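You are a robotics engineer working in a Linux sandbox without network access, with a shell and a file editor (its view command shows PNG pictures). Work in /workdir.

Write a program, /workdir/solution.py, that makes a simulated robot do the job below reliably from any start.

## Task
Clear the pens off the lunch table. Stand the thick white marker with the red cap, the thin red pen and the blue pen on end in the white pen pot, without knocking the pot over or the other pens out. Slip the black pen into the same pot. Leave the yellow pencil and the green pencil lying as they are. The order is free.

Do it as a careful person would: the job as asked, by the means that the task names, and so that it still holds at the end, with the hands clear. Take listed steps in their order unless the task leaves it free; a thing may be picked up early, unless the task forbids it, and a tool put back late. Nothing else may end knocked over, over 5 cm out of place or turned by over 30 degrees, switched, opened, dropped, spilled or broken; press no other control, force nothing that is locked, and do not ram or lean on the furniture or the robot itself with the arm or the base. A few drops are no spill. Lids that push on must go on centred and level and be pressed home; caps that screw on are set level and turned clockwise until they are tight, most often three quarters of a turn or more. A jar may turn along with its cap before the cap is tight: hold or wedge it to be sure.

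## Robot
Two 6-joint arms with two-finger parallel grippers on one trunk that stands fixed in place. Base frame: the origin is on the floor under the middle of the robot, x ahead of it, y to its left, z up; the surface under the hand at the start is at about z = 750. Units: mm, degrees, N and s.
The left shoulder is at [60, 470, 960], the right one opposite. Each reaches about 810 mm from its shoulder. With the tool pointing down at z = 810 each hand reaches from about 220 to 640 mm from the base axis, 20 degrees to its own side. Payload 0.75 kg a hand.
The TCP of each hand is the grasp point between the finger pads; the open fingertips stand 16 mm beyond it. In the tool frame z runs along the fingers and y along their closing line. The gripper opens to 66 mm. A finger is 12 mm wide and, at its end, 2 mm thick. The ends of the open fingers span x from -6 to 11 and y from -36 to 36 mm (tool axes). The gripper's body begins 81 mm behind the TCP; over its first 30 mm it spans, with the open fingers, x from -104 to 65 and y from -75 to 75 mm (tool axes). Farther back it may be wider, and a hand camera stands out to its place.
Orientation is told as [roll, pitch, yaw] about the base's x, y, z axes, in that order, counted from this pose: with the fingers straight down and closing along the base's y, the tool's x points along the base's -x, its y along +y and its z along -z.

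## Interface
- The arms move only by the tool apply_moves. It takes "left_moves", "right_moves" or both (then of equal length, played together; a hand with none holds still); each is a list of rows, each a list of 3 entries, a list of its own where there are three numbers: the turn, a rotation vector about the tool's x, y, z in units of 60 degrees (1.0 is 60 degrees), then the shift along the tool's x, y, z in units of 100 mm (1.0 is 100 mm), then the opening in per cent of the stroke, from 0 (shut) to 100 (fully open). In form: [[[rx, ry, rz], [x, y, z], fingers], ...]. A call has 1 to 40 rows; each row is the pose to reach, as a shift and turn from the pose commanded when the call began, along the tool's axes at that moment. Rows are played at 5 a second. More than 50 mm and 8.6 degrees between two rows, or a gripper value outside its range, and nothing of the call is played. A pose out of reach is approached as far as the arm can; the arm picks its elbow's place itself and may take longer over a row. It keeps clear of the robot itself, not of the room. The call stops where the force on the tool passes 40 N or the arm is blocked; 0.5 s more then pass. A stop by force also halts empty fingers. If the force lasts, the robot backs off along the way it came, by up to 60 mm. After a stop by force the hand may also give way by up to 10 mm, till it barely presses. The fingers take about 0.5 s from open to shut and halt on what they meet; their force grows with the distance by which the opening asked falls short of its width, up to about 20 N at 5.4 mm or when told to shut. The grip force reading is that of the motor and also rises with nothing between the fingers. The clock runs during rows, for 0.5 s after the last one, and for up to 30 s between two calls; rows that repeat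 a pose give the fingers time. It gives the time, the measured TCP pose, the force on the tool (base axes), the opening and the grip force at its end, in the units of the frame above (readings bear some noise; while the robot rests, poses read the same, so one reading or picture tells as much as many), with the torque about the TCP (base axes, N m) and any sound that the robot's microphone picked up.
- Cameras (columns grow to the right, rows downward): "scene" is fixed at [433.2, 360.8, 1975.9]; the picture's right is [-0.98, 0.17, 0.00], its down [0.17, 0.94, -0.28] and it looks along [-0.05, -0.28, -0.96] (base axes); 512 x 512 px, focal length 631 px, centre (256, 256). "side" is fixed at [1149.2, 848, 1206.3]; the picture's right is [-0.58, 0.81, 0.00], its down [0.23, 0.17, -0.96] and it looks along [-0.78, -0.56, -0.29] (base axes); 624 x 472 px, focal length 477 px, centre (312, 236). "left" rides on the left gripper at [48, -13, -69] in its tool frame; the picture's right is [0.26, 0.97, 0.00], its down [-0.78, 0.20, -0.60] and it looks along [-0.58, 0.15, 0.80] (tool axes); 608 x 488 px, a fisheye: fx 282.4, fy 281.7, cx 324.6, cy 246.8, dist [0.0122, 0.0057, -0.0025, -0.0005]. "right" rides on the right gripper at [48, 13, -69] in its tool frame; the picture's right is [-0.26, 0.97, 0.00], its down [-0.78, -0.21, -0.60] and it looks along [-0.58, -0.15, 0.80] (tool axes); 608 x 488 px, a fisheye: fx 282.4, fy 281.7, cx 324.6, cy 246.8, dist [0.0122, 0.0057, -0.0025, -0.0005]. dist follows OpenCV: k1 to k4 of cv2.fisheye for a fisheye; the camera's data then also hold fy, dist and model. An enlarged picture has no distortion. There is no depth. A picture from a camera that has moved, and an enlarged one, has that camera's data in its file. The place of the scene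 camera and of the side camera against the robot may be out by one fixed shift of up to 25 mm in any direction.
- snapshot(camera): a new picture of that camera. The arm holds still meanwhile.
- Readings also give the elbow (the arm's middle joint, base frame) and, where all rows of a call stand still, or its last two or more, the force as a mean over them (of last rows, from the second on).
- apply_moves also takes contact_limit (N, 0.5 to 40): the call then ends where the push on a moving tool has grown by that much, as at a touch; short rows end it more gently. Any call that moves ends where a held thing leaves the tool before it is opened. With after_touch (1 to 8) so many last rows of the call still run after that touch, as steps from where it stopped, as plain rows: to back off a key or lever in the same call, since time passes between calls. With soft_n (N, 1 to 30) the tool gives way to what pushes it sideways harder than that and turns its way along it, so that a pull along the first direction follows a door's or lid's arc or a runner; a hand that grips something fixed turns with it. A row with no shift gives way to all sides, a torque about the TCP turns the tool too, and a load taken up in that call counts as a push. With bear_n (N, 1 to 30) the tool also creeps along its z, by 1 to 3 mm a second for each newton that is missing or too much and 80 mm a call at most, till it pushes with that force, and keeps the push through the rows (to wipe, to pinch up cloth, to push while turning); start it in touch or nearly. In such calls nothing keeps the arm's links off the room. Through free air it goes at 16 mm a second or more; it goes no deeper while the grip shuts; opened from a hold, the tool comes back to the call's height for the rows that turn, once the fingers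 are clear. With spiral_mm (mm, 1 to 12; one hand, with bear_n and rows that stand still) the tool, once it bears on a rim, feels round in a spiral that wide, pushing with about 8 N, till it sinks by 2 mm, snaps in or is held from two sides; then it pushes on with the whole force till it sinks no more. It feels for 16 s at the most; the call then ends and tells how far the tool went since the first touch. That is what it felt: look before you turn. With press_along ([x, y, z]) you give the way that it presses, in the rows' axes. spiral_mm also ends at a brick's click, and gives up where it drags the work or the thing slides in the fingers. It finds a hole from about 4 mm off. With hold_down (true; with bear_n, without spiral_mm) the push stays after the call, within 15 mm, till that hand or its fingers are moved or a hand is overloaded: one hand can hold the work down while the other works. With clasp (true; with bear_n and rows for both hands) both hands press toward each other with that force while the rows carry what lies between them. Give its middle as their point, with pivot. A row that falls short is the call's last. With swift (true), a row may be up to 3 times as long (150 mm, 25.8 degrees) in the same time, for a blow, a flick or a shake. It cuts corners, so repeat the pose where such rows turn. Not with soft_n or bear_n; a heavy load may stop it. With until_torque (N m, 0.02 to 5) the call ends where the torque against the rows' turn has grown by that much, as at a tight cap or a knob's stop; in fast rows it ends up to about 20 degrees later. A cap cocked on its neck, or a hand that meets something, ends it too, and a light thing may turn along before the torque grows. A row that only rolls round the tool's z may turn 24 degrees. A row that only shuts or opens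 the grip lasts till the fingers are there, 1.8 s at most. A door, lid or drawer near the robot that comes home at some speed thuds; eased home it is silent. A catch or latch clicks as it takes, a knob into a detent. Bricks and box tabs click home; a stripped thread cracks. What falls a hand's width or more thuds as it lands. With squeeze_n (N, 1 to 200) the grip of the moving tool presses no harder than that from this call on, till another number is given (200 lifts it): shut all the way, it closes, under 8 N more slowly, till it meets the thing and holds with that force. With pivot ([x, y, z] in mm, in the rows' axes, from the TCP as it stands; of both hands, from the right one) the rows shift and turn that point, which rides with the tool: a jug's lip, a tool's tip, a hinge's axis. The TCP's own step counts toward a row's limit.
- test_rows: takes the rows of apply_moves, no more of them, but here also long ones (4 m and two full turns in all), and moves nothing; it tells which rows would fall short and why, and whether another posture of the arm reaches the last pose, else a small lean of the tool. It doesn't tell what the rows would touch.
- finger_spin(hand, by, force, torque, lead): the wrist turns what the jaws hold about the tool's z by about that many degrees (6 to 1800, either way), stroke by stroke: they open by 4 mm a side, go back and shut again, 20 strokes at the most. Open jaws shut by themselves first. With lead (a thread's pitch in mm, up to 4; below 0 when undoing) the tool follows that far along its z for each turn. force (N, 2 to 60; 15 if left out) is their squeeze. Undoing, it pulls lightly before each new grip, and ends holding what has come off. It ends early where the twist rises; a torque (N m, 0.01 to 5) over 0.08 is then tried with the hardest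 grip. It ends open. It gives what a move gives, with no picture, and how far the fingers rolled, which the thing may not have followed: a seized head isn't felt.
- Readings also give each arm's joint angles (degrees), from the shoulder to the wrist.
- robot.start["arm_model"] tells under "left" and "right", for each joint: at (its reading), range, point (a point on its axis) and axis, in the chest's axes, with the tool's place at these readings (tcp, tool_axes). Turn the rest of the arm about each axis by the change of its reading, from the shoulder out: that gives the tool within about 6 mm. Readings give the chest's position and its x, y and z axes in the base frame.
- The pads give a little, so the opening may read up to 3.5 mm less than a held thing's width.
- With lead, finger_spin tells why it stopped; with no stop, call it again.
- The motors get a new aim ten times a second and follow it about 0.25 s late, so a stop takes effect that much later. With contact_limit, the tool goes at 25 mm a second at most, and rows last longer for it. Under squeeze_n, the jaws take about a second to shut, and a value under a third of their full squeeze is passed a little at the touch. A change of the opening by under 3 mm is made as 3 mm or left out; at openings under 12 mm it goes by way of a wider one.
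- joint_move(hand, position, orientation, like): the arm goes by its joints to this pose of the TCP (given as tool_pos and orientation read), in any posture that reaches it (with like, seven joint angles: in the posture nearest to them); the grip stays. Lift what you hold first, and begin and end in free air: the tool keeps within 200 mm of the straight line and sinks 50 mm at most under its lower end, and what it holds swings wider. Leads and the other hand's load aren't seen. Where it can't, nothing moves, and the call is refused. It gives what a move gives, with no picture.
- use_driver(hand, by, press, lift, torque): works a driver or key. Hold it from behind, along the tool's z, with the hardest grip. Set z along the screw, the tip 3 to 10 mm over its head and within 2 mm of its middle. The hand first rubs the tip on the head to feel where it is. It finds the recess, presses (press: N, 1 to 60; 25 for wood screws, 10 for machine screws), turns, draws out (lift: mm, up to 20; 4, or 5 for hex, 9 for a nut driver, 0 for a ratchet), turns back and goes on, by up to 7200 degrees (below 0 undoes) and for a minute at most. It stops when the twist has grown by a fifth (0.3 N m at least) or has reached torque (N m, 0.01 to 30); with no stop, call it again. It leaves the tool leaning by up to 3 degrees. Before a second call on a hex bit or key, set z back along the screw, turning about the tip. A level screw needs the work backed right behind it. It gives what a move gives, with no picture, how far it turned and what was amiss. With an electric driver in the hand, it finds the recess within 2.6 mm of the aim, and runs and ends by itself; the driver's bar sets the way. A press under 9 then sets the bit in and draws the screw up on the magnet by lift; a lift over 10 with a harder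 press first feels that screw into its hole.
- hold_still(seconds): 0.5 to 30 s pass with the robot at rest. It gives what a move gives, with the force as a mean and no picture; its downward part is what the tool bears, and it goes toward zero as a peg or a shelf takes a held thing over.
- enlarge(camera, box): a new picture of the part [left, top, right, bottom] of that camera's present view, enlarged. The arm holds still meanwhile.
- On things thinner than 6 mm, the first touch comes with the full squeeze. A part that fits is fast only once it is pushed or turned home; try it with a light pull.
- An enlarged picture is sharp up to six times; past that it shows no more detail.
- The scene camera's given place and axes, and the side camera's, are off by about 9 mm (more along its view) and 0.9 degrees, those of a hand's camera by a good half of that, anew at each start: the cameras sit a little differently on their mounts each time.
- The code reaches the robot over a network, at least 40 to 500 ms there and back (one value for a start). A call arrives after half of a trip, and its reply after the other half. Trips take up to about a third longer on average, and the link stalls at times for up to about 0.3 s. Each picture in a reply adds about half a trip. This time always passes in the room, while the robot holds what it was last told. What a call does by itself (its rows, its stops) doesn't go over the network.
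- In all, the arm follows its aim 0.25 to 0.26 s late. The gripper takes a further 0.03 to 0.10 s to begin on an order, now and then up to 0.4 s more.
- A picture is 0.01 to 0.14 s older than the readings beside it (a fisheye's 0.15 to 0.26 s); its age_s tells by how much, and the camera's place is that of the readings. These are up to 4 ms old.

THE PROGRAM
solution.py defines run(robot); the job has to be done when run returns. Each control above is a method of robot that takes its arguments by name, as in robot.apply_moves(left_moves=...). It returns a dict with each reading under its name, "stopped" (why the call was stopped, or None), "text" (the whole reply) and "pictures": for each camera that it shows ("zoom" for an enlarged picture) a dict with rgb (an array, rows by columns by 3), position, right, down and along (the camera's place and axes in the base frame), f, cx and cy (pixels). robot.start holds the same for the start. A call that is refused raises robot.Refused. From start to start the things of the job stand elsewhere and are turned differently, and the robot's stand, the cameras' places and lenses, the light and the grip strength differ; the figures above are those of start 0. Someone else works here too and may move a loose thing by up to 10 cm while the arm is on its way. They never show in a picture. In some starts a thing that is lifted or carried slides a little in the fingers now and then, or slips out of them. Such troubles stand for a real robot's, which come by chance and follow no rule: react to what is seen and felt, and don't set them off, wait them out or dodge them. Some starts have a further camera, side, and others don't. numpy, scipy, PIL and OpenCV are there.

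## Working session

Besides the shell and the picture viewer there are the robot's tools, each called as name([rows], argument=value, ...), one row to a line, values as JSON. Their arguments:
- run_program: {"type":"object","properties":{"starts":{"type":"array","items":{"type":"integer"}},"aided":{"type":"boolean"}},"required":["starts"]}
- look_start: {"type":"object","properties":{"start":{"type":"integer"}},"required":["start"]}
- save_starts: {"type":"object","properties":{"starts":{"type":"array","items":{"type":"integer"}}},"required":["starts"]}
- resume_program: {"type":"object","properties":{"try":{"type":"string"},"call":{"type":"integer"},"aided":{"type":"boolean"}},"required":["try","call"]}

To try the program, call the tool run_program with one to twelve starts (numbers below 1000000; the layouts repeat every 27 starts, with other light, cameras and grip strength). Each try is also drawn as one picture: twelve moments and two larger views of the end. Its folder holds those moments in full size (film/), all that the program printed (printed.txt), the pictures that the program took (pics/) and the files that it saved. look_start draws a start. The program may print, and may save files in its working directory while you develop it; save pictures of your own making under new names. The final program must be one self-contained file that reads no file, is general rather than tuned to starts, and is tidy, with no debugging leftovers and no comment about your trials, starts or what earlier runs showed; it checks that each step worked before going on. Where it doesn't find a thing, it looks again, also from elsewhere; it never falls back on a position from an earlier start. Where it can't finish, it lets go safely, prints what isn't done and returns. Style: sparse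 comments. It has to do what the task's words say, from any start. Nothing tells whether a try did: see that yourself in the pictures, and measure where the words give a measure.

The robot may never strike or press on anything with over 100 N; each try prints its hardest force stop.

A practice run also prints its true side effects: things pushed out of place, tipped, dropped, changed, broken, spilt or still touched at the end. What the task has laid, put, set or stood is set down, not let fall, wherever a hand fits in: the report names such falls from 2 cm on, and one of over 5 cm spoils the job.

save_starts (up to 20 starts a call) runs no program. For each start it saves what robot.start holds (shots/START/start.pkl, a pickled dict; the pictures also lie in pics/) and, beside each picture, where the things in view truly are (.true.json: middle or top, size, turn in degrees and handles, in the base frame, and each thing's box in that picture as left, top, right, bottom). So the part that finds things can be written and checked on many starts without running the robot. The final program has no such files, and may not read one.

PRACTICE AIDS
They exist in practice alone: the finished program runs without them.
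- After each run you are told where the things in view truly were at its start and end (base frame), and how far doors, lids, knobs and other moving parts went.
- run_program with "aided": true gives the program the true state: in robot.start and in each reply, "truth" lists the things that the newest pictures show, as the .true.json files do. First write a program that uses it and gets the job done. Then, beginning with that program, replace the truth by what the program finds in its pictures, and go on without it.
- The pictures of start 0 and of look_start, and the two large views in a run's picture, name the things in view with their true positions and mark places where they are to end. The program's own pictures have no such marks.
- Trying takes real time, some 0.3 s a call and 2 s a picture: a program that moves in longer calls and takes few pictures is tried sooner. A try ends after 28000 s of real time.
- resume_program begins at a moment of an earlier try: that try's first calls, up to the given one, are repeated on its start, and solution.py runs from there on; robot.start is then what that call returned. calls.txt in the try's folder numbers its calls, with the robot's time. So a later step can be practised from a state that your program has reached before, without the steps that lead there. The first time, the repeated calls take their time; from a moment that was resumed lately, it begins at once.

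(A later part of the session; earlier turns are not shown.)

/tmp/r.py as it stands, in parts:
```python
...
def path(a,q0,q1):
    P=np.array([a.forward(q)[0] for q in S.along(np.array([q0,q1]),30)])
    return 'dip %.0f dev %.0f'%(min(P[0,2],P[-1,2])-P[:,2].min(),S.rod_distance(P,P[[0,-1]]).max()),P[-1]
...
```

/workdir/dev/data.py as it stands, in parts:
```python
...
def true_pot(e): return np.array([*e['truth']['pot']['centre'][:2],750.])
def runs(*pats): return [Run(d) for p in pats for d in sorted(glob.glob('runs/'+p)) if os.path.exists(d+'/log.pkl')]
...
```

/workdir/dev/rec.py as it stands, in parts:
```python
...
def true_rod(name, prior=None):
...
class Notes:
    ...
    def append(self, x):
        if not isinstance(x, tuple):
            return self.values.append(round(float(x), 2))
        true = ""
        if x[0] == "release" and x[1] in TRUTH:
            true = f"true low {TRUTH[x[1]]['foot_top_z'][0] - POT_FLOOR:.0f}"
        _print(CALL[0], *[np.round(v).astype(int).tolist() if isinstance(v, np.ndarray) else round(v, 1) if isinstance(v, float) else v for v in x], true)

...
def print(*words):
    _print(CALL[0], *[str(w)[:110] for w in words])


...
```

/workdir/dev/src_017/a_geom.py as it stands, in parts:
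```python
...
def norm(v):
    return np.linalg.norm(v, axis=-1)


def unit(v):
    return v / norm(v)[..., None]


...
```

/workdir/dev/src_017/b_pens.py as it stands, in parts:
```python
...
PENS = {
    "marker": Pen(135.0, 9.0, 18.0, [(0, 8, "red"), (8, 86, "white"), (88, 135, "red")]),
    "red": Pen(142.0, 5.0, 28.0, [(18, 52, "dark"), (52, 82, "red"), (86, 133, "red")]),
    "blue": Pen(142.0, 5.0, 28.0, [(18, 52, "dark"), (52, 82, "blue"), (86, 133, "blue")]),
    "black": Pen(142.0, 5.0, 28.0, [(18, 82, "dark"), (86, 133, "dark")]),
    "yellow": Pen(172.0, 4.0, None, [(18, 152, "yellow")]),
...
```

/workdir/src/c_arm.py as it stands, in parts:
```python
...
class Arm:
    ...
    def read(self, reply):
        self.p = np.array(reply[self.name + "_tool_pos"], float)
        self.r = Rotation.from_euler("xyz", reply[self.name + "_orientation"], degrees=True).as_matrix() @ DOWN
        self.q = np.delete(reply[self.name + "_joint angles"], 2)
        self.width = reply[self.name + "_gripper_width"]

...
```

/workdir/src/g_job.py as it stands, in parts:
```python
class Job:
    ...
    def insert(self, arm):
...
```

```bash
cd /workdir; cat > dev/t_entry.py <<'E'
import sys,re;sys.path.insert(0,'dev');from data import *
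rows=[]
for r in runs(*sys.argv[1:]):
    txt=open(r.d+'/printed.txt').read()
    for m in re.finditer(r'(\d+) release (\w+) ([\d.]+) ([\d.]+) (-?[\d.]+) \[(.*?)\] \[(.*?)\] \[(.*?)\]',txt):
        n,name=int(m[1]),m[2];foot=np.array([float(x) for x in m[8].split(',')])
        e=[e for e in r.log if e['kind']=='find_held' and e['n']<=n][-1]
        prior=e['arguments'][2];rod=true_rod(e,name,prior);pot=true_pot(e)
        two=[x for x in r.log if x['kind']=='find_held' and x['n']<e['n']][-1]
        lo,hi=rod[np.argsort(rod[:,2])];d=S.unit(lo-hi);at=lo+d*(848-lo[2])/d[2]
        plo,phi=prior[np.argsort(prior[:,2])];pd=S.unit(plo-phi);plan=pot+foot+pd*94/pd[2]
        rows.append((lo[2]-848,plo[2]-848,S.norm((at-plan)[:2]),36.5-S.PENS[name].radius-S.norm((at-pot)[:2]),r.name,n,name))
A=np.array([x[:4] for x in rows]);print(len(A));
for k,l in enumerate(('true foot over rim','read foot over rim','entry error','gap to wall')): print(l,np.percentile(A[:,k],[0,5,25,50,75,95,100]))
for x in sorted(rows,key=lambda x:x[0])[:8]+sorted(rows,key=lambda x:x[3])[:5]: print(np.array(x[:4]),*x[4:])
E
python dev/t_entry.py '019_*' '020_*'
```

```text
72
true foot over rim [-20.2 -18.9  -3.2   5.8   8.4  13.8  15.3]
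read foot over rim [-19.8 -18.4  -0.3   7.9   9.5  13.4  13.9]
entry error [ 0.7  2.5  4.5  6.4 10.  13.2 25.3]
gap to wall [-2.   5.5 12.3 16.5 22.8 26.4 28.1]
[-20.2 -19.2  14.7  -2. ] 020_start2051 112 marker
[-19.9 -19.8   7.9  14.6] 019_start2030 71 red
[-19.8 -18.3   6.6   4.2] 020_start2032 143 marker
[-18.9 -19.2  13.2   8.8] 020_start2051 189 red
[-18.9 -18.4  12.3   8.5] 020_start2031 69 red
[-17.8 -16.2  12.    6.5] 019_start2028 101 marker
[-16.4 -15.7   9.9  16.6] 019_start2042 250 red
[-15.9 -13.5  10.5  14.5] 020_start2038 219 blue
[-20.2 -19.2  14.7  -2. ] 020_start2051 112 marker
[ 6.3  8.5 13.1 -0.4] 020_start2032 307 blue
[4.3 8.3 9.9 0.3] 019_start2027 456 black
[-19.8 -18.3   6.6   4.2] 020_start2032 143 marker
[-17.8 -16.2  12.    6.5] 019_start2028 101 marker
```

```bash
cd /workdir; ls; ls dev src; wc -l src/*.py solution.py; cat src/g_job.py
```

```text
dev
pics
runs
shots
solution.py
src
start0
dev:
build.sh
calls.py
camerr.py
data.py
ends.py
exphead.py
fake.py
final_017.py
final_022.py
fing.py
kin.py
kin0.py
m0.png
m1.png
m2.png
maps.py
mont.py
moves.py
mp.py
plantest.py
reach.py
rec.py
shape.py
sheet.py
show.py
src_017
stops.py
sub.py
t1.py
t_dull.py
t_entry.py
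t_far.py
t_fing.py
t_held.py
t_knob.py
t_lying.py
t_pe.py
t_pick.py
t_pick2.py
t_pot.py
t_pot2.py
t_pot3.py
t_potted.py
t_reach.py
t_stay.py
t_table.py
tab.py

src:
a_geom.py
b_pens.py
c_arm.py
d_plan.py
e_view.py
f_see.py
g_job.py
    74 src/a_geom.py
    13 src/b_pens.py
   152 src/c_arm.py
   266 src/d_plan.py
    74 src/e_view.py
   283 src/f_see.py
   321 src/g_job.py
  1172 solution.py
  2355 total
class Job:
    def __init__(self, robot):
        self.robot = robot
        self.arms = [Arm(robot, "left"), Arm(robot, "right")]
        self.arms[0].partner, self.arms[1].partner = self.arms[::-1]
        self.world = World()
        scene = robot.start["pictures"]["scene"]
        self.scene_place, self.scene_axes = np.array(scene["position"], float), camera_axes(scene)
        self.scene_shift = np.zeros(3)
        self.sighting = None
        self.grasp, self.chances = None, 0
        self.attempts, self.brought, self.idle_rounds = Counter(), set(), 0

    def holder(self):
        return next((arm for arm in self.arms if arm.grip), None)

    def unplaced(self):
        return [name for name in TARGETS if name not in self.world.potted]

    def travel(self, arm, goal):
        if goal is None:
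            raise Trouble(f"the {arm.name} arm cannot reach")
        for stop in self.world.route(arm, goal):
            start, pieces = arm.q, int(np.abs(stop - arm.q).max() / 70) + 1
            for k in range(1, pieces + 1):
                arm.swing(start + (stop - start) * k / pieces)

    def rise(self, arm):
        """Takes a low hand straight up, or draws its pen back out of the pot."""
        if arm.opening == 0 and not arm.grip:
            arm.set_fingers(34)
        way, height = UP, TABLE + HOVER - 30 - arm.p[2]
        if self.world.pot is not None and norm((arm.p - self.world.pot) * FLAT) < 90 and arm.p[2] > POT_RIM:
            height = POT_RIM + READY - (arm.foot() if arm.grip else arm.p - 30 * UP)[2]
            if arm.grip and arm.foot()[2] < arm.p[2] - 80:
                way = -arm.r @ arm.grip.down
        if height > 10:
            arm.move(arm.p + (height + 25) * way, step=12)

    def withdraw(self, arms=None):
        for arm in 2 * sorted(arms or self.arms, key=lambda arm: abs(arm.p[1])):
            with suppress(Trouble):
                self.rise(arm)
                if np.abs(arm.q - arm.rest).max() > 8:
                    self.travel(arm, arm.rest)

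    def scene_views(self, *regions):
        place = self.scene_place + self.scene_shift
        views = views_of([look(self.robot, "scene", place, self.scene_axes, points) for points in regions])
        for view in views:
            view.position = view.position + self.scene_shift
        return views

    def hand_view(self, arm, points):
        arm.finish(self.robot.hold_still(seconds=0.5))
        view, = views_of([look(self.robot, arm.name, arm.p + arm.r @ arm.mount[0], arm.mount[1] @ arm.r.T, points)])
        view.position = view.position - arm.r @ arm.camera_error
        return view

    def calibrate_camera(self, arm):
        error, fit = camera_error(self.hand_view(arm, around(arm.p + 10 * arm.r[:, 2], 65)), arm.p, arm.r)
        if fit > arm.camera_fit:
            NOTE.append(("camera", arm.name, arm.camera_error, error, float(fit))) if arm.camera_fit > 0.3 and norm(error) > 2.5 else None
            arm.camera_error, arm.camera_fit = arm.camera_error + error, fit

    def pot_view(self, observer):
        view = self.hand_view(observer, around(self.world.pot + np.outer([0, 200], UP), 125))
        if not align_with_pot(view, self.world.pot):
            raise Trouble("the pot is not where it was seen")
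        return view

    def pot_views(self, observer):
        views = []
        observer.open_wide()
        for posture in self.world.viewpoints(observer):
            self.travel(observer, posture)
            views.append(self.pot_view(observer))
        return views

    def sweep(self):
        """Views of the whole table from the cameras on the hands."""
        for arm in self.arms:
            if not arm.grip:
                for x, y in ((420, 430), (680, 380), (680, 90), (400, 110)):
                    target = np.array([x, -arm.sign * y, TABLE])
                    with suppress(Trouble):
                        arm.open_wide()
                        self.travel(arm, camera_posture(arm, target, bearing(target - arm.shoulder), 420, 62)[0])
                        yield self.hand_view(arm, around(target, 240))
                self.withdraw()

    def recalibrate(self, shift):
        self.scene_shift = self.scene_shift + shift
        self.world.move_by(shift)

    def survey(self):
        """Finds the pot and the things that lie on the table, and then the pens that stand in the pot."""
        self.withdraw()
        world, holder = self.world, self.holder()
        corners = 220 * heading(np.arange(0, 360, 45.0))
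        tiles = self.scene_views(*([x, y, TABLE] + corners for x, y in product((380, 660), (-280, 50, 380))))
        plan = plan_view(tiles)
        pot = search_pot(plan, tiles)
        if pot is None:
            pots = (search_pot(plan_view([view]), [view]) for view in self.sweep())
            pot = next((pot for pot in pots if pot is not None), None)
            self.withdraw()
            if pot is None:
                raise Trouble("the pot was not seen")
        if world.pot is not None:
            world.move_by(pot - world.pot)
        names = [name for name in PENS if not (holder and name == holder.grip.name)]
        world.pot, world.lying, world.room = pot, search_pens(plan, names, pot), lambda points: plan.at("room", points)

        # A pen that has not moved in this view, though the hand found it elsewhere, shows the scene camera's error.
        if self.sighting:
            (name, seen, shift), self.sighting = self.sighting, None
            if name in world.lying and norm(world.lying[name] - seen).max() < 8:
                self.recalibrate(shift)

        absent = [name for name in names if name in self.brought and name not in world.lying]
        world.potted = {name: rod for name, rod in world.potted.items() if name in absent}
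        if absent:
            views = self.scene_views(around(world.pot + 80 * UP, 110))
            views = [view for view in views if align_with_pot(view, world.pot)]
            nearer, farther = sorted(self.arms, key=lambda arm: norm(arm.shoulder - world.pot))
            observer = holder.partner if holder else farther if self.idle_rounds % 2 else nearer
            world.potted = find_potted(views + self.pot_views(observer), absent, world.pot)
            self.withdraw()

    def look_elsewhere(self):
        missing = [name for name in self.unplaced() if name not in self.world.lying]
        for view in self.sweep() if missing else ():
            found = search_pens(plan_view([view]), missing, self.world.pot)
            self.world.lying.update(found)
            if found:
                break
        self.withdraw()

    def check_pot_stays(self):
        views = self.scene_views(around(self.world.pot, 200))
        pot = search_pot(plan_view(views), views)
        if pot is not None and norm(pot - self.world.pot) > 20:
            raise Trouble("the pot has been moved")

    def pick(self, grasp):
        arm, name, style, world = grasp.arm, grasp.grip.name, grasp.style, self.world
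        seen = rod = world.lying[name]
        arm.open_wide()
        self.travel(arm, arm.solve(grasp.p + HOVER * UP, grasp.r))
        self.calibrate_camera(arm)
        for height, reach in ((55, 70), (22, 25), (8, 14)):
            if height > 10 and norm(grasp.p - world.pot) < 200:
                self.check_pot_stays()
            rod = find_lying(self.hand_view(arm, around(rod, reach + 10)), name, rod, reach, style.spot)
            if rod is None:
                raise Trouble(f"the {name} pen is not where it was seen")
            rod = rod * FLAT + (TABLE + PENS[name].radius) * UP
            shift = (rod - seen).mean(axis=0) * FLAT
            self.sighting = name, seen, shift
            p, r, grip = grasp_pose(name, rod, style)
            if norm(shift) > 32 or slant(rod[None], seen)[0] > 16 or arm.solve(p, r, margin=1) is None:
                raise Trouble(f"the {name} pen lies too far from where it was expected")
            arm.move(p + height * UP, r, opening=STROKE if height > 30 else opening_for(name, style))
        self.sighting = None
        self.recalibrate(shift)
        arm.touch_down(36)
        arm.set_fingers(2 * PENS[name].radius + 8, squeeze_n=10)
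        if style.roll:
            arm.touch_down(28)
        arm.set_fingers(0, squeeze_n=10 if style.spot > CLIP_FROM else 20)
        if not arm.holds(name):
            raise Trouble(f"the grip missed the {name} pen")
        arm.grip, self.grasp = grip, grasp._replace(p=p, r=r)
        del world.lying[name]
        arm.move(p + HOVER * UP, step=15)

    def lay(self, arm):
        """Lays the held pen in a handy place, or else back where it came from."""
        laid = self.world.relay(self.grasp, self.world.strains(arm.grip.name, self.arms)) or self.grasp
        self.travel(arm, arm.solve(laid.p + HOVER * UP, laid.r))
        arm.move(laid.p + 12 * UP)
        arm.touch_down(40)
        arm.let_go(opening_for(laid.grip.name, laid.style))
        arm.move(laid.p + HOVER * UP)

    def see_held(self, arm, views):
        rod = find_held(views, arm.grip.name, arm.held_rod())
        if rod is None:
            raise Trouble(f"the {arm.grip.name} pen was not seen in the hand")
        return rod

    def measure_grip(self, arm):
        """Measures the held pen against the pot. It can slide and turn in the fingers; the rest is the pot's offset."""
        rod, points = self.see_held(arm, self.pot_views(arm.partner)), along(arm.held_rod(), 150)
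        spot, low = points[norm(points - arm.p).argmin()], rod[:, 2].argmin()
        down = unit(rod[low] - rod[1 - low])
        shift = spot - rod[low] - down * (spot[2] - rod[low, 2]) / min(down[2], -0.5)
        self.world.move_by(shift * FLAT)
        held = (rod + shift * FLAT - arm.p) @ arm.r
        arm.grip = Grip(arm.grip.name, held, held[low], down @ arm.r)

    def line_up(self, arm):
        """Brings the held pen over the pot, leaning as it should, and returns its line into the pot."""
        world, name = self.world, arm.grip.name
        for _ in range(3):
            plan = world.insertion(arm, world.approaches(arm, arm.grip))
            if plan is None or norm(arm.grip.foot) < LEAST_FREE:
                break
            intended = plan.r @ arm.grip.down
            self.withdraw([arm.partner])
            self.travel(arm, arm.solve(world.pot + (POT_RIM - TABLE + READY) * UP - plan.r @ arm.grip.foot, plan.r))
            self.measure_grip(arm)
            NOTE.append(("lean", name, float(np.degrees(norm(arm.r @ arm.grip.down - intended))), arm.foot() - world.pot, float(norm(arm.grip.foot))))
            if norm(arm.r @ arm.grip.down - intended) < np.radians(10) and norm(arm.grip.foot) > LEAST_FREE:
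                return world.insertion(arm, [(0, arm.r)])
        self.chances = 0
        raise Trouble(f"the {name} pen does not sit well in the fingers")

    def insert(self, arm):
        world, name = self.world, arm.grip.name
        self.brought.add(name)
        plan = self.line_up(arm)
        down, slack = plan.r @ arm.grip.down, np.zeros(3)

        def line(height):
            return world.pot + plan.foot + down * (height - POT_FLOOR) / down[2]

        def tool(height):
            return line(height) + slack - plan.r @ arm.grip.foot

        # The arm sags as it moves sideways and tracks well only on its way down, so the line is entered from above.
        for rise in (40, 20, 0):
            way = [arm.aim_p + rise * UP, tool(POT_RIM + READY + rise)]
            if all(arm.solve(p, plan.r, margin=3) is not None for p in way):
                break
        for p in way:
            arm.move(p, step=15)
        for height, step in ((POT_RIM + 60, 15), (POT_RIM + 38, 8), (POT_RIM + 15, 8)):
            arm.move(tool(height), step=step)
            slack = np.clip(slack + 0.8 * (line(height) - arm.foot()) * FLAT, -10, 10)
        view = self.pot_view(arm.partner)
        foot = min(self.see_held(arm, [view]), key=lambda end: end[2])
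        if norm(np.cross(foot - arm.foot(), unit(foot - view.position))) > 14:
            raise Trouble(f"the {name} pen is not over its place in the pot")
        for height in np.linspace(POT_RIM, POT_FLOOR + plan.drop + 2, 9):
            arm.move(tool(height), step=6)
            if arm.lag() > 5:
                arm.move(arm.aim_p + arm.lag() * UP)
                break
        NOTE.append(("release", name, plan.cost, plan.drop, arm.lag(), slack, arm.foot() - world.pot, plan.foot))
        if arm.foot()[2] > POT_FLOOR + 40:
            raise Trouble(f"the {name} pen met something in the pot")
        world.potted[name] = arm.held_rod()
        arm.let_go(2 * PENS[name].radius + RELEASE)
        arm.move(arm.aim_p + 80 * UP, step=15)
        arm.move(arm.aim_p + 40 * UP - 40 * plan.r[:, 2])

    def deliver(self, arm):
        """Puts the held pen in the pot; if that cannot be done from this grip, lays it down to take it anew."""
        self.chances -= 1
        if self.chances < 0:
            self.lay(arm)
        else:
            self.insert(arm)

    def next_grasp(self):
        """Pens beside the pot come first, while little stands out of it, then the thick marker."""
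        world = self.world

        def urgency(name):
            return self.attempts[name] // 3, rod_distance(world.pot, world.lying[name]) > 125, name != "marker"

        for name in sorted((name for name in TARGETS if name in world.lying), key=urgency):
            grasp, direct = world.plan(name, self.arms)
            if grasp:
                self.attempts[name] += 1
                world.tried[name, grasp.arm.name, grasp.style] += 1
                self.chances = 4 if direct else 0
                NOTE.append(("plan", name, grasp.arm.name, tuple(grasp.style), direct, grasp.cost))
                return grasp
        return None

    def work(self):
        """One round of the job; False once there is nothing more to do."""
        self.survey()
        if not self.unplaced():
            return False
        if not self.holder():
            grasp = self.next_grasp()
            if grasp is None:
                self.look_elsewhere()
                grasp = self.next_grasp()
            self.idle_rounds = 0 if grasp else self.idle_rounds + 1
            if grasp is None:
                return self.idle_rounds < 3
            self.pick(grasp)
        self.deliver(self.grasp.arm)
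        return True

    def run(self):
        for _ in range(40):
            try:
                if not self.work():
                    break
            except Trouble as trouble:
                print(f"Looking again: {trouble}.")
        for _ in range(3):
            self.withdraw()
            if self.holder():
                with suppress(Trouble):
                    self.lay(self.holder())
        self.withdraw()
        if self.unplaced():
            print("Not done. Not seen standing in the pot: " + ", ".join(self.unplaced()) + ".")
        else:
            print("The marker and the three pens stand in the pot.")


def run(robot):
    Job(robot).run()
```

```bash
cd /workdir; cat src/a_geom.py src/b_pens.py src/c_arm.py; cat dev/build.sh; cat dev/t_entry.py
```

```text
"""Stands the marker and the three pens in the pen pot and leaves the pencils alone."""
from collections import Counter, defaultdict, namedtuple
from contextlib import suppress
from itertools import product, takewhile

import cv2
import numpy as np
from scipy.spatial.transform import Rotation

TABLE = 750.0
POT_R, POT_INNER, POT_FLOOR, POT_RIM = 40.0, 36.5, TABLE + 4, TABLE + 98
SHELF = np.array([175.0, 615.0, 835.0])
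AREA = (160, -520), (900, 600)
CREAM = (1.0, 0.95, 0.76)
UP, FLAT = np.array([0.0, 0.0, 1.0]), np.array([1.0, 1.0, 0.0])
DOWN = np.diag([-1.0, 1.0, -1.0])

UPPER_ARM, FOREARM, HAND = np.array([59.55, 0.0, 300.0]), 300.0, 199.7
Q_MIN = np.array([-175, -104, 2, -175, -105, -175])
Q_MAX = np.array([175, 70, 178, 175, 126, 175])
STROKE, FINGER_END, FINGER_HALF = 66.0, 16.0, 6.0
FINGER_OUTLINE = np.array([[-14, 37, 0], [-5, 33, 16], [6, 33, 16], [11.5, 34, 0]])


def rot(axis, degrees):
    c, s = np.cos(np.radians(degrees)), np.sin(np.radians(degrees))
    i, j = {"x": (1, 2), "y": (2, 0), "z": (0, 1)}[axis]
    m = np.eye(3)
    m[i, i], m[j, j], m[j, i], m[i, j] = c, c, s, -s
    return m


def norm(v):
    return np.linalg.norm(v, axis=-1)


def unit(v):
    return v / norm(v)[..., None]


def bearing(v):
    return np.degrees(np.arctan2(v[1], v[0]))


def heading(degrees):
    a = np.radians(degrees)
    return np.stack([np.cos(a), np.sin(a), 0 * a], axis=-1)


def along(rod, count):
    """Evenly spaced points of a rod, which is an array of its two ends."""
    t = np.linspace(0, 1, count)[:, None]
    return rod[..., :1, :] * (1 - t) + rod[..., 1:, :] * t


def rod_distance(points, rod):
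    d = rod[1] - rod[0]
    t = np.clip((points - rod[0]) @ d / (d @ d), 0, 1)
    return norm(points - rod[0] - t[..., None] * d)


def box_distance(*beyond):
    beyond = np.stack(beyond, axis=-1)
    return norm(np.maximum(beyond, 0)) + np.minimum(beyond.max(axis=-1), 0)


def distance_to_pot(points, pot):
    return box_distance(norm(points[..., :2] - pot[:2]) - POT_R, points[..., 2] - POT_RIM)


def camera_axes(picture):
    return np.array([picture["right"], picture["down"], picture["along"]], float)


Pen = namedtuple("Pen", "length radius hold bands")
PENS = {
    "marker": Pen(135.0, 9.0, 18.0, [(0, 8, "red"), (8, 86, "white"), (88, 135, "red")]),
    "red": Pen(142.0, 5.0, 28.0, [(18, 52, "dark"), (52, 82, "red"), (86, 133, "red")]),
    "blue": Pen(142.0, 5.0, 28.0, [(18, 52, "dark"), (52, 82, "blue"), (86, 133, "blue")]),
    "black": Pen(142.0, 5.0, 28.0, [(18, 82, "dark"), (86, 133, "dark")]),
    "yellow": Pen(172.0, 4.0, None, [(18, 152, "yellow")]),
    "green": Pen(172.0, 4.0, None, [(18, 152, "green")]),
}
TARGETS = ("marker", "red", "blue", "black")
CLIP_FROM, RELEASE = 80.0, 12.0


class Trouble(Exception):
    """A step did not work out; the job looks again and plans anew."""


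Grip = namedtuple("Grip", "name rod foot down")


def hand_spheres(opening):
    """The gripper as rows of x, y, z and radius in tool axes; the fingertips come first."""
    h = opening / 2
    fingers = [(0, h + 1, 10, 6), (0, h + 4, -5, 11), (-10, h + 11, -30, 12), (10, h + 11, -30, 12),
               (-16, h + 16, -54, 13), (16, h + 16, -54, 13)]
    rows = [(x, side * y, z, r) for x, y, z, r in fingers for side in (1, -1)]
    rows += [(x, y, -89, 17) for x in (-10, 10) for y in (-62, -32, 0, 32, 62)]
    rows += [(50, 0, -74, 20), (-88, 0, -120, 32), (-50, 0, -122, 22)]
    rows += [(0, 0, z, 36) for z in (-130, -165, -200)]
    return np.array(rows, float)


class Arm:
    def __init__(self, robot, name):
        self.robot, self.name = robot, name
        self.sign = 1 if name == "right" else -1
        self.shoulder = np.array(robot.start["chest position"]) + robot.start["arm_model"][name]["point"][1]
        self.read(robot.start)
        self.aim_p, self.aim_r, self.opening = self.p, self.r, STROKE
        self.grip = self.partner = None
        camera = robot.start["pictures"][name]
        self.mount = self.r.T @ (camera["position"] - self.p), camera_axes(camera) @ self.r
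        self.camera_error, self.camera_fit = np.zeros(3), 0.3
        self.rest = self.solve(self.shoulder + [180, -40 * self.sign, 100], DOWN)

    def read(self, reply):
        self.p = np.array(reply[self.name + "_tool_pos"], float)
        self.r = Rotation.from_euler("xyz", reply[self.name + "_orientation"], degrees=True).as_matrix() @ DOWN
        self.q = np.delete(reply[self.name + "_joint angles"], 2)
        self.width = reply[self.name + "_gripper_width"]

    def forward(self, q):
        r = rot("z", self.sign * q[0]) @ rot("y", q[1])
        elbow = self.shoulder + r @ UPPER_ARM
        r = r @ rot("y", q[2])
        wrist = elbow + FOREARM * r[:, 2]
        r = r @ rot("z", self.sign * q[3]) @ rot("y", q[4]) @ rot("z", self.sign * q[5])
        return wrist + HAND * r[:, 2], r, elbow

    def spare_reach(self, p, r):
        return norm(UPPER_ARM) + FOREARM - norm(p - HAND * r[:, 2] - self.shoulder)

    def solve(self, p, r, margin=4):
        """Joint angles for a pose, by a margin off the limits and the singular postures, or None."""
        w = p - HAND * r[:, 2] - self.shoulder
        d, upper = norm(w), norm(UPPER_ARM)
        if d < 150 or self.spare_reach(p, r) < 3 * margin:
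            return None
        crook = np.degrees(np.arctan2(UPPER_ARM[0], UPPER_ARM[2]))
        bend = np.degrees(np.arccos((d * d - upper ** 2 - FOREARM ** 2) / (2 * upper * FOREARM)))
        rise = np.degrees(np.arccos((d * d + upper ** 2 - FOREARM ** 2) / (2 * upper * d)))
        waist, lift = bearing(w), np.degrees(np.arccos(w[2] / d)) - rise - crook
        m = (rot("z", waist) @ rot("y", lift + bend + crook)).T @ r
        q = np.array([self.sign * waist, lift, bend + crook, self.sign * bearing(m[:, 2]),
                      np.degrees(np.arccos(np.clip(m[2, 2], -1, 1))), self.sign * bearing([-m[2, 0], m[2, 1]])])
        return q if q[4] > 6 + 3 * margin and np.all(q > Q_MIN + margin) and np.all(q < Q_MAX - margin) else None

    def body(self, q, opening):
        """Spheres that cover the hand and the forearm."""
        p, r, elbow = self.forward(q)
        hand = hand_spheres(opening)
        forearm = along(np.array([p - HAND * r[:, 2], elbow]), 6)[1:]
        return np.vstack([np.c_[p + hand[:, :3] @ r.T, hand[:, 3]], np.c_[forearm, np.full(5, 35)]])

    def loaded_body(self, q):
        """The body with its pen, both as it was gripped and as it would hang after swinging round in the fingers."""
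        if not self.grip:
            return self.body(q, self.opening)
        pen, (p, r, _) = PENS[self.grip.name], self.forward(q)
        points = np.vstack([along(self.grip.rod, 8), along(np.array([[0, 0, 0], [0, 0, pen.length]]), 8)])
        return np.vstack([self.body(q, self.opening), np.c_[p + points @ r.T, np.full(len(points), pen.radius)]])

    def finish(self, reply):
        """Takes in a reply, and makes sure that the move went through and that no pen was lost."""
        trouble = reply["stopped"] or ("out of reach" in reply["text"] and f"the {self.name} arm fell short")
        self.read(reply)
        self.partner.read(reply)
        if trouble:
            self.aim_p, self.aim_r = self.p, self.r
        for arm in (self, self.partner):
            if arm.grip and not arm.holds(arm.grip.name):
                trouble, arm.grip = f"the {arm.grip.name} pen is no longer in the hand", None
        if trouble:
            raise Trouble(trouble)

    def swing(self, q):
        p, r, _ = self.forward(q)
        try:
            reply = self.robot.joint_move(
                hand=self.name, position=p.tolist(), like=np.insert(q, 2, 0).tolist(),
                orientation=Rotation.from_matrix(r @ DOWN).as_euler("xyz", degrees=True).tolist())
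        except self.robot.Refused as refusal:
            raise Trouble(str(refusal))
        self.aim_p, self.aim_r = p, r
        self.finish(reply)

    def move(self, p, r=None, opening=None, step=25.0, **options):
        """A straight move of the commanded pose."""
        r = self.aim_r if r is None else r
        self.opening = self.opening if opening is None else opening
        turn = Rotation.from_matrix(self.aim_r.T @ r).as_rotvec(degrees=True)
        shift = self.aim_r.T @ (p - self.aim_p)
        count = int(np.clip(np.ceil(max(norm(shift) / step, norm(turn) / 6)), 1, 40))
        rows = [[(turn * k / 60).tolist(), (shift * k / 100).tolist(), 100 * self.opening / STROKE]
                for k in np.arange(1, count + 1) / count]
        try:
            reply = self.robot.apply_moves(**{self.name + "_moves": rows}, **options)
        except self.robot.Refused as refusal:
            raise Trouble(str(refusal))
        self.aim_p, self.aim_r = p, r
        self.finish(reply)

    def set_fingers(self, opening, **options):
        self.move(self.aim_p, opening=opening, **options)

    def open_wide(self):
        if self.opening < STROKE:
            self.set_fingers(STROKE)

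    def holds(self, name):
        return abs(self.width - 2 * PENS[name].radius) < 4

    def held_rod(self):
        return self.p + self.grip.rod @ self.r.T

    def foot(self):
        return self.p + self.r @ self.grip.foot

    def let_go(self, opening):
        self.grip = None
        self.set_fingers(opening)

    def lag(self):
        return self.p[2] - self.aim_p[2]

    def touch_down(self, most):
        """Sinks in short steps until the tool stays behind its command, then takes the push off the table."""
        for _ in range(int(most / 4)):
            before = self.p[2]
            self.move(self.aim_p - 4 * UP)
            if before - self.p[2] < 1.5 < self.lag():
                return self.move(self.aim_p + (self.lag() + 6) * UP)
        raise Trouble("the table was not felt where it was expected")


#!/bin/bash
# usage: build.sh rec|final
cd /workdir
parts="src/a_geom.py src/b_pens.py src/c_arm.py src/d_plan.py src/e_view.py src/f_see.py src/g_job.py"
case $1 in
 rec) (cat $parts; echo; echo; cat dev/rec.py) > solution.py;;
 final) cat $parts | grep -v 'NOTE' > solution.py;;
esac
python -c "import ast;ast.parse(open('solution.py').read())" && wc -l solution.py
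import sys,re;sys.path.insert(0,'dev');from data import *
rows=[]
for r in runs(*sys.argv[1:]):
    txt=open(r.d+'/printed.txt').read()
    for m in re.finditer(r'(\d+) release (\w+) ([\d.]+) ([\d.]+) (-?[\d.]+) \[(.*?)\] \[(.*?)\] \[(.*?)\]',txt):
        n,name=int(m[1]),m[2];foot=np.array([float(x) for x in m[8].split(',')])
        e=[e for e in r.log if e['kind']=='find_held' and e['n']<=n][-1]
        prior=e['arguments'][2];rod=true_rod(e,name,prior);pot=true_pot(e)
        two=[x for x in r.log if x['kind']=='find_held' and x['n']<e['n']][-1]
        lo,hi=rod[np.argsort(rod[:,2])];d=S.unit(lo-hi);at=lo+d*(848-lo[2])/d[2]
        plo,phi=prior[np.argsort(prior[:,2])];pd=S.unit(plo-phi);plan=pot+foot+pd*94/pd[2]
        rows.append((lo[2]-848,plo[2]-848,S.norm((at-plan)[:2]),36.5-S.PENS[name].radius-S.norm((at-pot)[:2]),r.name,n,name))
A=np.array([x[:4] for x in rows]);print(len(A));
for k,l in enumerate(('true foot over rim','read foot over rim','entry error','gap to wall')): print(l,np.percentile(A[:,k],[0,5,25,50,75,95,100]))
for x in sorted(rows,key=lambda x:x[0])[:8]+sorted(rows,key=lambda x:x[3])[:5]: print(np.array(x[:4]),*x[4:])
```

```bash
cd /workdir; cat src/d_plan.py src/e_view.py
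```

```text
Style = namedtuple("Style", "end spot tilt roll skew")
Grasp = namedtuple("Grasp", "cost arm p r grip style")
Insertion = namedtuple("Insertion", "cost r foot drop")
HOVER, READY, LEAN = 120.0, 70.0, 12.0
LEAST_FREE = POT_RIM - POT_FLOOR - 20
TILTS, ROLLS, SKEWS = (20, 10, 28, 0, 36), (0, -8, 8, -15, 15, -22, 22), (0, -14, 14, -28, 28)
SWINGS = (0, -35, 35, -70, 70)


def grasp_pose(name, rod, style):
    """Pose and grip that take a lying pen at a spot, with the fingertips on the table.

    The hand leans by tilt toward one end and by roll to a side; with a skew, the pen turns as the fingers shut.
    """
    pen, axis = PENS[name], unit(rod[1] - rod[0])
    spot = rod[0] + style.spot * axis
    axis = rot("z", style.skew) @ axis
    way = -axis if style.end else axis
    r = rot("z", bearing(way)) @ rot("x", style.roll) @ rot("y", -style.tilt) @ DOWN
    tilt, roll = np.radians(np.abs([style.tilt, style.roll]))
    depth = (pen.radius * (1 - np.sin(roll)) / np.cos(roll) - FINGER_HALF * np.sin(tilt)) / np.cos(tilt)
    p = spot - (FINGER_END - depth) * r[:, 2]
    held = (spot + np.outer([-style.spot, pen.length - style.spot], axis) - p) @ r
    return p, r, Grip(name, held, held[1 - style.end], r.T @ way)


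def plain_style(name, tilt):
    return Style(0, PENS[name].hold, tilt, 0, 0)


def awkwardness(style):
    return abs(style.tilt - 20) / 10 + (style.roll / 7) ** 2 + abs(style.skew) / 9 + 9 * (style.spot > CLIP_FROM)


def opening_for(name, style):
    return 2 * PENS[name].radius + 25 + abs(style.skew) / 2


def upright(down, azimuth, lean):
    """Tool axes that point a held pen down, its top leaning away from the hand."""
    tilt = np.degrees(np.arctan2(down[2], -down[0]))
    return rot("z", azimuth) @ rot("y", tilt + lean - 90) @ rot("z", 180) @ DOWN


def camera_posture(arm, target, azimuth, distance, steep):
    """A posture, or None, that shows a target just clear of the fingers, and the camera's place in it."""
    roll = bearing([FINGER_END - arm.mount[0][2], -arm.mount[0][1]])
    r = rot("z", azimuth) @ rot("y", steep - 80) @ DOWN @ rot("x", roll)
    eye = target - distance * rot("z", azimuth) @ rot("y", steep)[:, 0]
    return arm.solve(eye - r @ arm.mount[0], r), eye


def gap_between(a, b):
    return (norm(a[:, None, :3] - b[:, :3]) - a[:, None, 3] - b[:, 3]).min()


class World:
    """What is known about the table, in the base frame, and the plans that follow from it."""

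    def __init__(self):
        self.pot = None
        self.lying = {}
        self.potted = {}
        self.room = None
        self.tried = Counter()

    def move_by(self, shift):
        room = self.room
        self.pot, self.room = self.pot + shift, lambda points: room(points - shift)
        self.lying = {name: rod + shift for name, rod in self.lying.items()}
        self.potted = {name: rod + shift for name, rod in self.potted.items()}

    def distance_to_things(self, p, skip=None):
        gaps = [box_distance(p[..., 0] - SHELF[0], np.abs(p[..., 1]) - SHELF[1], p[..., 2] - SHELF[2]) - 10]
        if self.pot is not None:
            gaps.append(distance_to_pot(p, self.pot))
        gaps += [rod_distance(p, rod) - PENS[name].radius
                 for name, rod in {**self.lying, **self.potted}.items() if name != skip]
        return np.min(gaps, axis=0)

    def clearance(self, spheres, skip=None):
        """The least gap to anything; with a pen to skip, the fingertips may reach the table."""
        height = spheres[..., 2] - TABLE
        if skip:
            height[..., :8] = np.inf
        return (np.minimum(height, self.distance_to_things(spheres[..., :3], skip)) - spheres[..., 3]).min()

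    def route(self, arm, goal):
        """Postures that lead to a goal in free air, coming down on it from above."""
        obstacle = arm.partner.loaded_body(arm.partner.q)

        def gap(q):
            spheres = arm.loaded_body(q)
            return min(self.clearance(spheres), gap_between(spheres, obstacle) - 15)

        def raised(q, degrees):
            return np.maximum(q - [0, degrees, 0, 0, 0, 0], Q_MIN + 4)

        routes = []
        for detour, up, down in product(([], [arm.rest]), (0, 10, 25), (5, 15, 30)):
            stops = [raised(arm.q, up)] + detour + [raised(goal, down)]
            legs = [along(np.array(leg), int(np.abs(leg[1] - leg[0]).max() / 4) + 2) for leg in zip(stops, stops[1:])]
            routes.append((min(gap(q) for leg in legs for q in leg), stops[up == 0:] + [goal]))
            if routes[-1][0] > 50:
                break
        least, stops = max(routes, key=lambda route: route[0])
        if least < 20:
            raise Trouble(f"no free way for the {arm.name} arm")
        return stops

    def grasps(self, arm, name, rod, styles):
        """Feasible grasps of a lying pen, best first; the search ends once no later style can be better."""
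        found = []
        for style in sorted((Style(*style) for style in styles), key=awkwardness):
            if len(found) > 20 and awkwardness(style) > found[10].cost:
                break
            p, r, grip = grasp_pose(name, rod, style)
            postures = list(takewhile(lambda q: q is not None, (arm.solve(p + h * UP, r) for h in (0, 40, 80, HOVER))))
            if len(postures) < 4:
                continue
            openings = [opening_for(name, style)] * 2 + [STROKE] * 2
            gap = self.clearance(np.stack([arm.body(*step) for step in zip(postures, openings)]), name)
            if style.skew:
                turned = along(p + grip.rod @ r.T, 8)
                gap = min(gap, self.distance_to_things(turned, name).min() - 15)
            if gap > 10:
                cost = awkwardness(style) + max(0, 30 - gap) / 4 + (max(0, 36 - arm.spare_reach(p, r)) / 12) ** 2
                found = sorted(found + [Grasp(cost, arm, p, r, grip, style)], key=lambda g: g.cost)
        return found

    def end_grasps(self, name, rod, strains):
        """Grasps near an end, from which the pen can go straight into the pot."""
        ends = [(0, PENS[name].hold), (1, PENS[name].length - PENS[name].hold)]
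        for arm, by_tilt in strains.items():
            styles = [(*end, *rest) for end in ends for rest in product(by_tilt, ROLLS, SKEWS)]
            for grasp in self.grasps(arm, name, rod, styles):
                yield grasp._replace(cost=grasp.cost + by_tilt[grasp.style.tilt])

    def shifting_grasps(self, name, rod, arms):
        """Grasps anywhere along a pen, which serve to bring it to a handier place."""
        styles = list(product((0, 1), (60, 24, 116), (*TILTS, 45, -10, -20), ROLLS, (*SKEWS, -42, 42)))
        return [grasp for arm in arms for grasp in self.grasps(arm, name, rod, styles)]

    def approaches(self, arm, grip):
        """Tool axes, with a cost, in which the arm can lower a held pen into the pot."""
        found = []
        for swing, lean in product((-95, -80, -65, -50, -35, -22, 22, 35, 50, 65, 80, 95), (LEAN, 5)):
            r = upright(grip.down, bearing(self.pot - arm.shoulder) + swing, lean)
            places = self.pot + np.outer([0, POT_RIM - TABLE, POT_RIM + READY - TABLE], UP) - r @ grip.foot
            postures = [arm.solve(p, r) for p in places]
            if any(q is None for q in postures):
                continue
            spheres = arm.body(postures[0], 20)
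            shelf = box_distance(spheres[:, 0] - SHELF[0] - 40, spheres[:, 2] - SHELF[2]) - spheres[:, 3]
            if shelf.min() > 15:
                stretch = (max(0, 58 - arm.spare_reach(places, r).min()) / 13) ** 2
                straight_wrist, blocks_view = max(0, 40 - min(q[4] for q in postures)) / 8, swing * arm.sign < 0
                found.append((stretch + straight_wrist + blocks_view + abs(swing) / 40 + (LEAN - lean) / 3, r))
        return found

    def strains(self, name, arms):
        """For each arm, and each tilt of an end grasp that reaches the pot, how much worse it does so than the best."""
        costs, rod = {}, np.outer([0, PENS[name].length], heading(0))
        for arm, tilt in product(arms, TILTS):
            approaches = self.approaches(arm, grasp_pose(name, rod, plain_style(name, tilt))[2])
            if approaches:
                costs[arm, tilt] = min(cost for cost, _ in approaches)
        strains = defaultdict(dict)
        for (arm, tilt), cost in costs.items():
            strains[arm][tilt] = max(0, cost - min(costs.values()) - 1)
        return strains

    def insertion(self, arm, approaches):
        """The line into the pot that keeps farthest from its wall and from the pens in it.

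        Its foot counts from the pot's base; drop is how far short of the floor the fingers would meet another pen.
        """
        grip, radius, best = arm.grip, PENS[arm.grip.name].radius, None
        grid = np.array(list(product(np.arange(-24, 25, 3.0), repeat=2)))
        hand = hand_spheres(2 * radius + RELEASE)[:22]
        drops = np.arange(0, 36, 5.0)
        for cost, r in approaches:
            down = r @ grip.down
            entry = self.pot + np.c_[grid, np.full(len(grid), POT_RIM - TABLE)]
            foot = entry + down * (POT_RIM - POT_FLOOR) / -down[2]
            line = along(np.stack([entry - down * 45, foot], axis=1), 15)
            entry_gap = POT_INNER - radius - norm(grid)
            foot_gap = POT_INNER - radius - norm(foot[:, :2] - self.pot[:2])
            costs = cost + (np.maximum(0, 30 - entry_gap) / 8) ** 2 + (np.maximum(0, 15 - foot_gap) / 5) ** 2
            costs += (np.maximum(0, 24 - arm.spare_reach(entry - down * READY - r @ grip.foot, r)) / 4) ** 2
            fingers = foot[:, None, None] + (hand[:, :3] - grip.foot) @ r.T - drops[:, None, None] * down
            weight = np.interp(line[..., 2], [POT_FLOOR, POT_RIM], [0.4, 1])
            finger_gap = (distance_to_pot(fingers, self.pot) - hand[:, 3]).min(axis=-1)
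            for name, rod in self.potted.items():
                gap = rod_distance(line, rod) - radius - PENS[name].radius
                costs += (weight * (np.maximum(0, 12 - gap) / 4) ** 2).max(axis=1)
                gap = rod_distance(fingers, rod) - hand[:, 3] - PENS[name].radius
                finger_gap = np.minimum(finger_gap, gap.min(axis=-1))
            costs = costs[:, None] + (np.maximum(0, 8 - finger_gap) / 2) ** 2 + drops / 3
            k, j = np.unravel_index(costs.argmin(), costs.shape)
            if best is None or costs[k, j] < best.cost:
                best = Insertion(costs[k, j], r, foot[k] - self.pot, drops[j])
        return best

    def relay(self, grasp, strains):
        """The pose that lays a pen down in a free place, turned so that an arm can take it by its end."""
        name, carrier = grasp.grip.name, grasp.arm
        pen, takers, options = PENS[name], [], []
        for arm, by_tilt in strains.items():
            cost, tilt = min((strain + awkwardness(plain_style(name, tilt)), tilt) for tilt, strain in by_tilt.items())
            if cost <= 2:
                takers.append((arm, plain_style(name, tilt)))
        for x, y, (taker, style), swing in product(range(300, 621, 25), range(-250, 251, 25), takers, SWINGS):
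            middle = np.array([x, y, TABLE + pen.radius])
            rod = middle + np.outer([-0.5, 0.5], heading(bearing(middle - taker.shoulder) + swing)) * pen.length
            points = along(rod, 5)
            room, pot = self.room(points).min(), norm(points[:, :2] - self.pot[:2]).min()
            if room > 35 and pot > 110:
                reach = max(norm(middle - taker.shoulder) - 580, norm(middle - carrier.shoulder) - 540, 0)
                cost = max(0, 70 - room) / 10 + max(0, 170 - pot) / 20 + abs(swing) / 50 + reach / 30
                options.append((cost + norm(middle - grasp.p) / 300, taker, style, rod))
        for _, taker, style, rod in sorted(options, key=lambda option: option[0])[:400]:
            laid = self.grasps(carrier, name, rod, [grasp.style._replace(roll=0, skew=0)])
            if laid and any(g.cost < awkwardness(style) + 2.5 for g in self.grasps(taker, name, rod, [style])):
                return laid[0]
        return None

    def plan(self, name, arms):
        """A grasp for a lying pen, or None, and whether the pen can go from it straight into the pot."""
        def rank(grasp):
            return grasp.cost + 0.7 * self.tried[name, grasp.arm.name, grasp.style]

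        rod, strains = self.lying[name], self.strains(name, arms)
        direct = min(self.end_grasps(name, rod, strains), key=rank, default=None)
        if direct is None or rank(direct) > 5:
            for grasp in sorted(self.shifting_grasps(name, rod, arms), key=rank)[:6]:
                if (direct is None or rank(grasp) + 3 < rank(direct)) and self.relay(grasp, strains):
                    return grasp, False
        return direct, True

    def viewpoints(self, arm):
        """Two postures from which the arm's camera sees the pot, and a pen held over it, from different sides."""
        partner, target, found = arm.partner, self.pot + 110 * UP, []
        obstacle, screen = partner.loaded_body(partner.q), partner.body(partner.q, partner.opening)[4:]
        marks, held = self.pot + np.outer([10, 55, 100], UP), None
        if partner.grip and distance_to_pot(partner.foot(), self.pot) < 150:
            marks, held = np.vstack([marks, along(np.array([partner.foot(), partner.p]), 6)[:5]]), partner.grip.name
        for swing in range(-60, 61, 15):
            azimuth = bearing(target - arm.shoulder) + swing
            behind = self.pot + np.outer([100, 160, 220, 280], heading(azimuth))
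            for distance, steep in ((340, 45), (380, 40), (430, 36), (500, 32)):
                q, eye = camera_posture(arm, target, azimuth, distance, steep)
                if q is None or gap_between(arm.body(q, STROKE), obstacle) < 60:
                    continue
                gaps = np.array([rod_distance(screen[:, :3], np.array([eye, mark])) - screen[:, 3] for mark in marks])
                cost = 16 * ramp(gaps.min(axis=1), 15, -5).mean() + np.sum(self.room(behind) < 1) / 2 + distance / 100
                found.append((cost + self.tried[held, arm.name, swing], swing, q))
        if not found:
            raise Trouble(f"the {arm.name} arm has no view of the pot")
        pair = min(product(found, found),
                   key=lambda p: p[0][0] + 1.2 * p[1][0] + (max(0, 60 - abs(p[0][1] - p[1][1])) / 18) ** 2)
        if held:
            self.tried.update((held, arm.name, swing) for _, swing, _ in pair)
        return [q for _, _, q in pair]


def ramp(x, low, high):
    return np.clip((x - low) / (high - low), 0, 1)


def sample(image, pixels):
    """Values of a picture at an array of pixel places; zero outside."""
    flat = pixels.reshape(-1, 2).astype(np.float32)
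    padded = np.vstack([flat, np.zeros((-len(flat) % 1024, 2), np.float32)]).reshape(-1, 1024, 2)
    return cv2.remap(image, padded, None, cv2.INTER_LINEAR).ravel()[:len(flat)].reshape(pixels.shape[:-1])


def table_colour(pictures):
    pixels = np.vstack([picture["rgb"][::4, ::4].reshape(-1, 3) for picture in pictures]).astype(np.float32) + 1
    pixels = pixels[pixels[:, 1] > 0.72 * np.percentile(pixels[:, 1], 98)]
    blueness = pixels[:, 2] / pixels[:, 0]
    return np.median(pixels[blueness <= np.percentile(blueness, 75)], axis=0)


def colour_maps(rgb, table):
    """How well each pixel fits each colour, judged against the cream of the table top."""
    rgb = cv2.GaussianBlur(rgb.astype(np.float32), (0, 0), 0.8) + 1
    r, g, b = np.moveaxis(rgb / table * np.float32(CREAM), 2, 0)
    top = np.maximum(np.maximum(r, g), b)
    maps = {"red": ramp((r - np.maximum(g, b)) / (r + 0.1), 0.17, 0.37),
            "blue": ramp((b - r) / (b + 0.1), 0.15, 0.35),
            "green": ramp((g - np.maximum(r, b)) / (g + 0.1), 0.12, 0.3),
            "yellow": ramp((np.minimum(r, g) - b) / (g + 0.1), 0.36, 0.55)}
    plain = 1 - np.max(list(maps.values()), axis=0)
    maps["dark"] = plain * ramp(top, 0.48, 0.28)
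    maps["white"] = plain * ramp(top, 0.35, 0.55) * ramp(b / r, 0.79, 0.89)
    maps["table"] = plain * ramp(top, 0.6, 0.75) * ramp(b / r, 0.85, 0.81)
    maps["shine"], maps["seen"] = np.log(b + 0.03), np.ones_like(top)
    return maps


class View:
    """Colour maps of an undistorted picture, with the place of its camera."""

    def __init__(self, maps, position, axes, f, centre):
        self.maps, self.position, self.axes, self.f, self.centre = maps, position, axes, f, centre

    def project(self, points):
        v = (points - self.position) @ self.axes.T
        return self.centre + self.f * v[..., :2] / np.maximum(v[..., 2:], 1)

    def at(self, colour, points):
        return sample(self.maps[colour], self.project(points))


def views_of(pictures):
    """Views from pictures that one camera took in the same light."""
    table = table_colour(pictures)
    return [View(colour_maps(picture["rgb"], table), np.array(picture["position"], float), camera_axes(picture),
                 picture["f"], np.array([picture["cx"], picture["cy"]]) - 0.5) for picture in pictures]


def look(robot, camera, position, axes, points):
    """An enlarged picture that takes in the given points as far as the camera sees them."""
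    model = robot.start["pictures"][camera]
    v = (points - position) @ axes.T
    off_axis = np.maximum(norm(v[:, :2]), 1e-6)
    angle = np.arctan2(off_axis, v[:, 2])
    spread = np.minimum(angle, 0.85) if "dist" in model else np.tan(np.minimum(angle, 1.2))
    pixels = [model["cx"], model["cy"]] + model["f"] * v[:, :2] * (spread / off_axis)[:, None]
    size = np.array(model["rgb"].shape[1::-1])
    side = int(np.clip(np.ptp(pixels, axis=0).max(), 70, min(*size, 380)))
    corner = np.clip((pixels.min(axis=0) + pixels.max(axis=0) - side) / 2, 0, size - side).astype(int)
    return robot.enlarge(camera=camera, box=[*corner.tolist(), *(corner + side).tolist()])["pictures"]["zoom"]


def around(points, margin):
    return (np.reshape(points, (-1, 1, 3)) + margin * np.vstack([np.eye(3), -np.eye(3)])).reshape(-1, 3)
```

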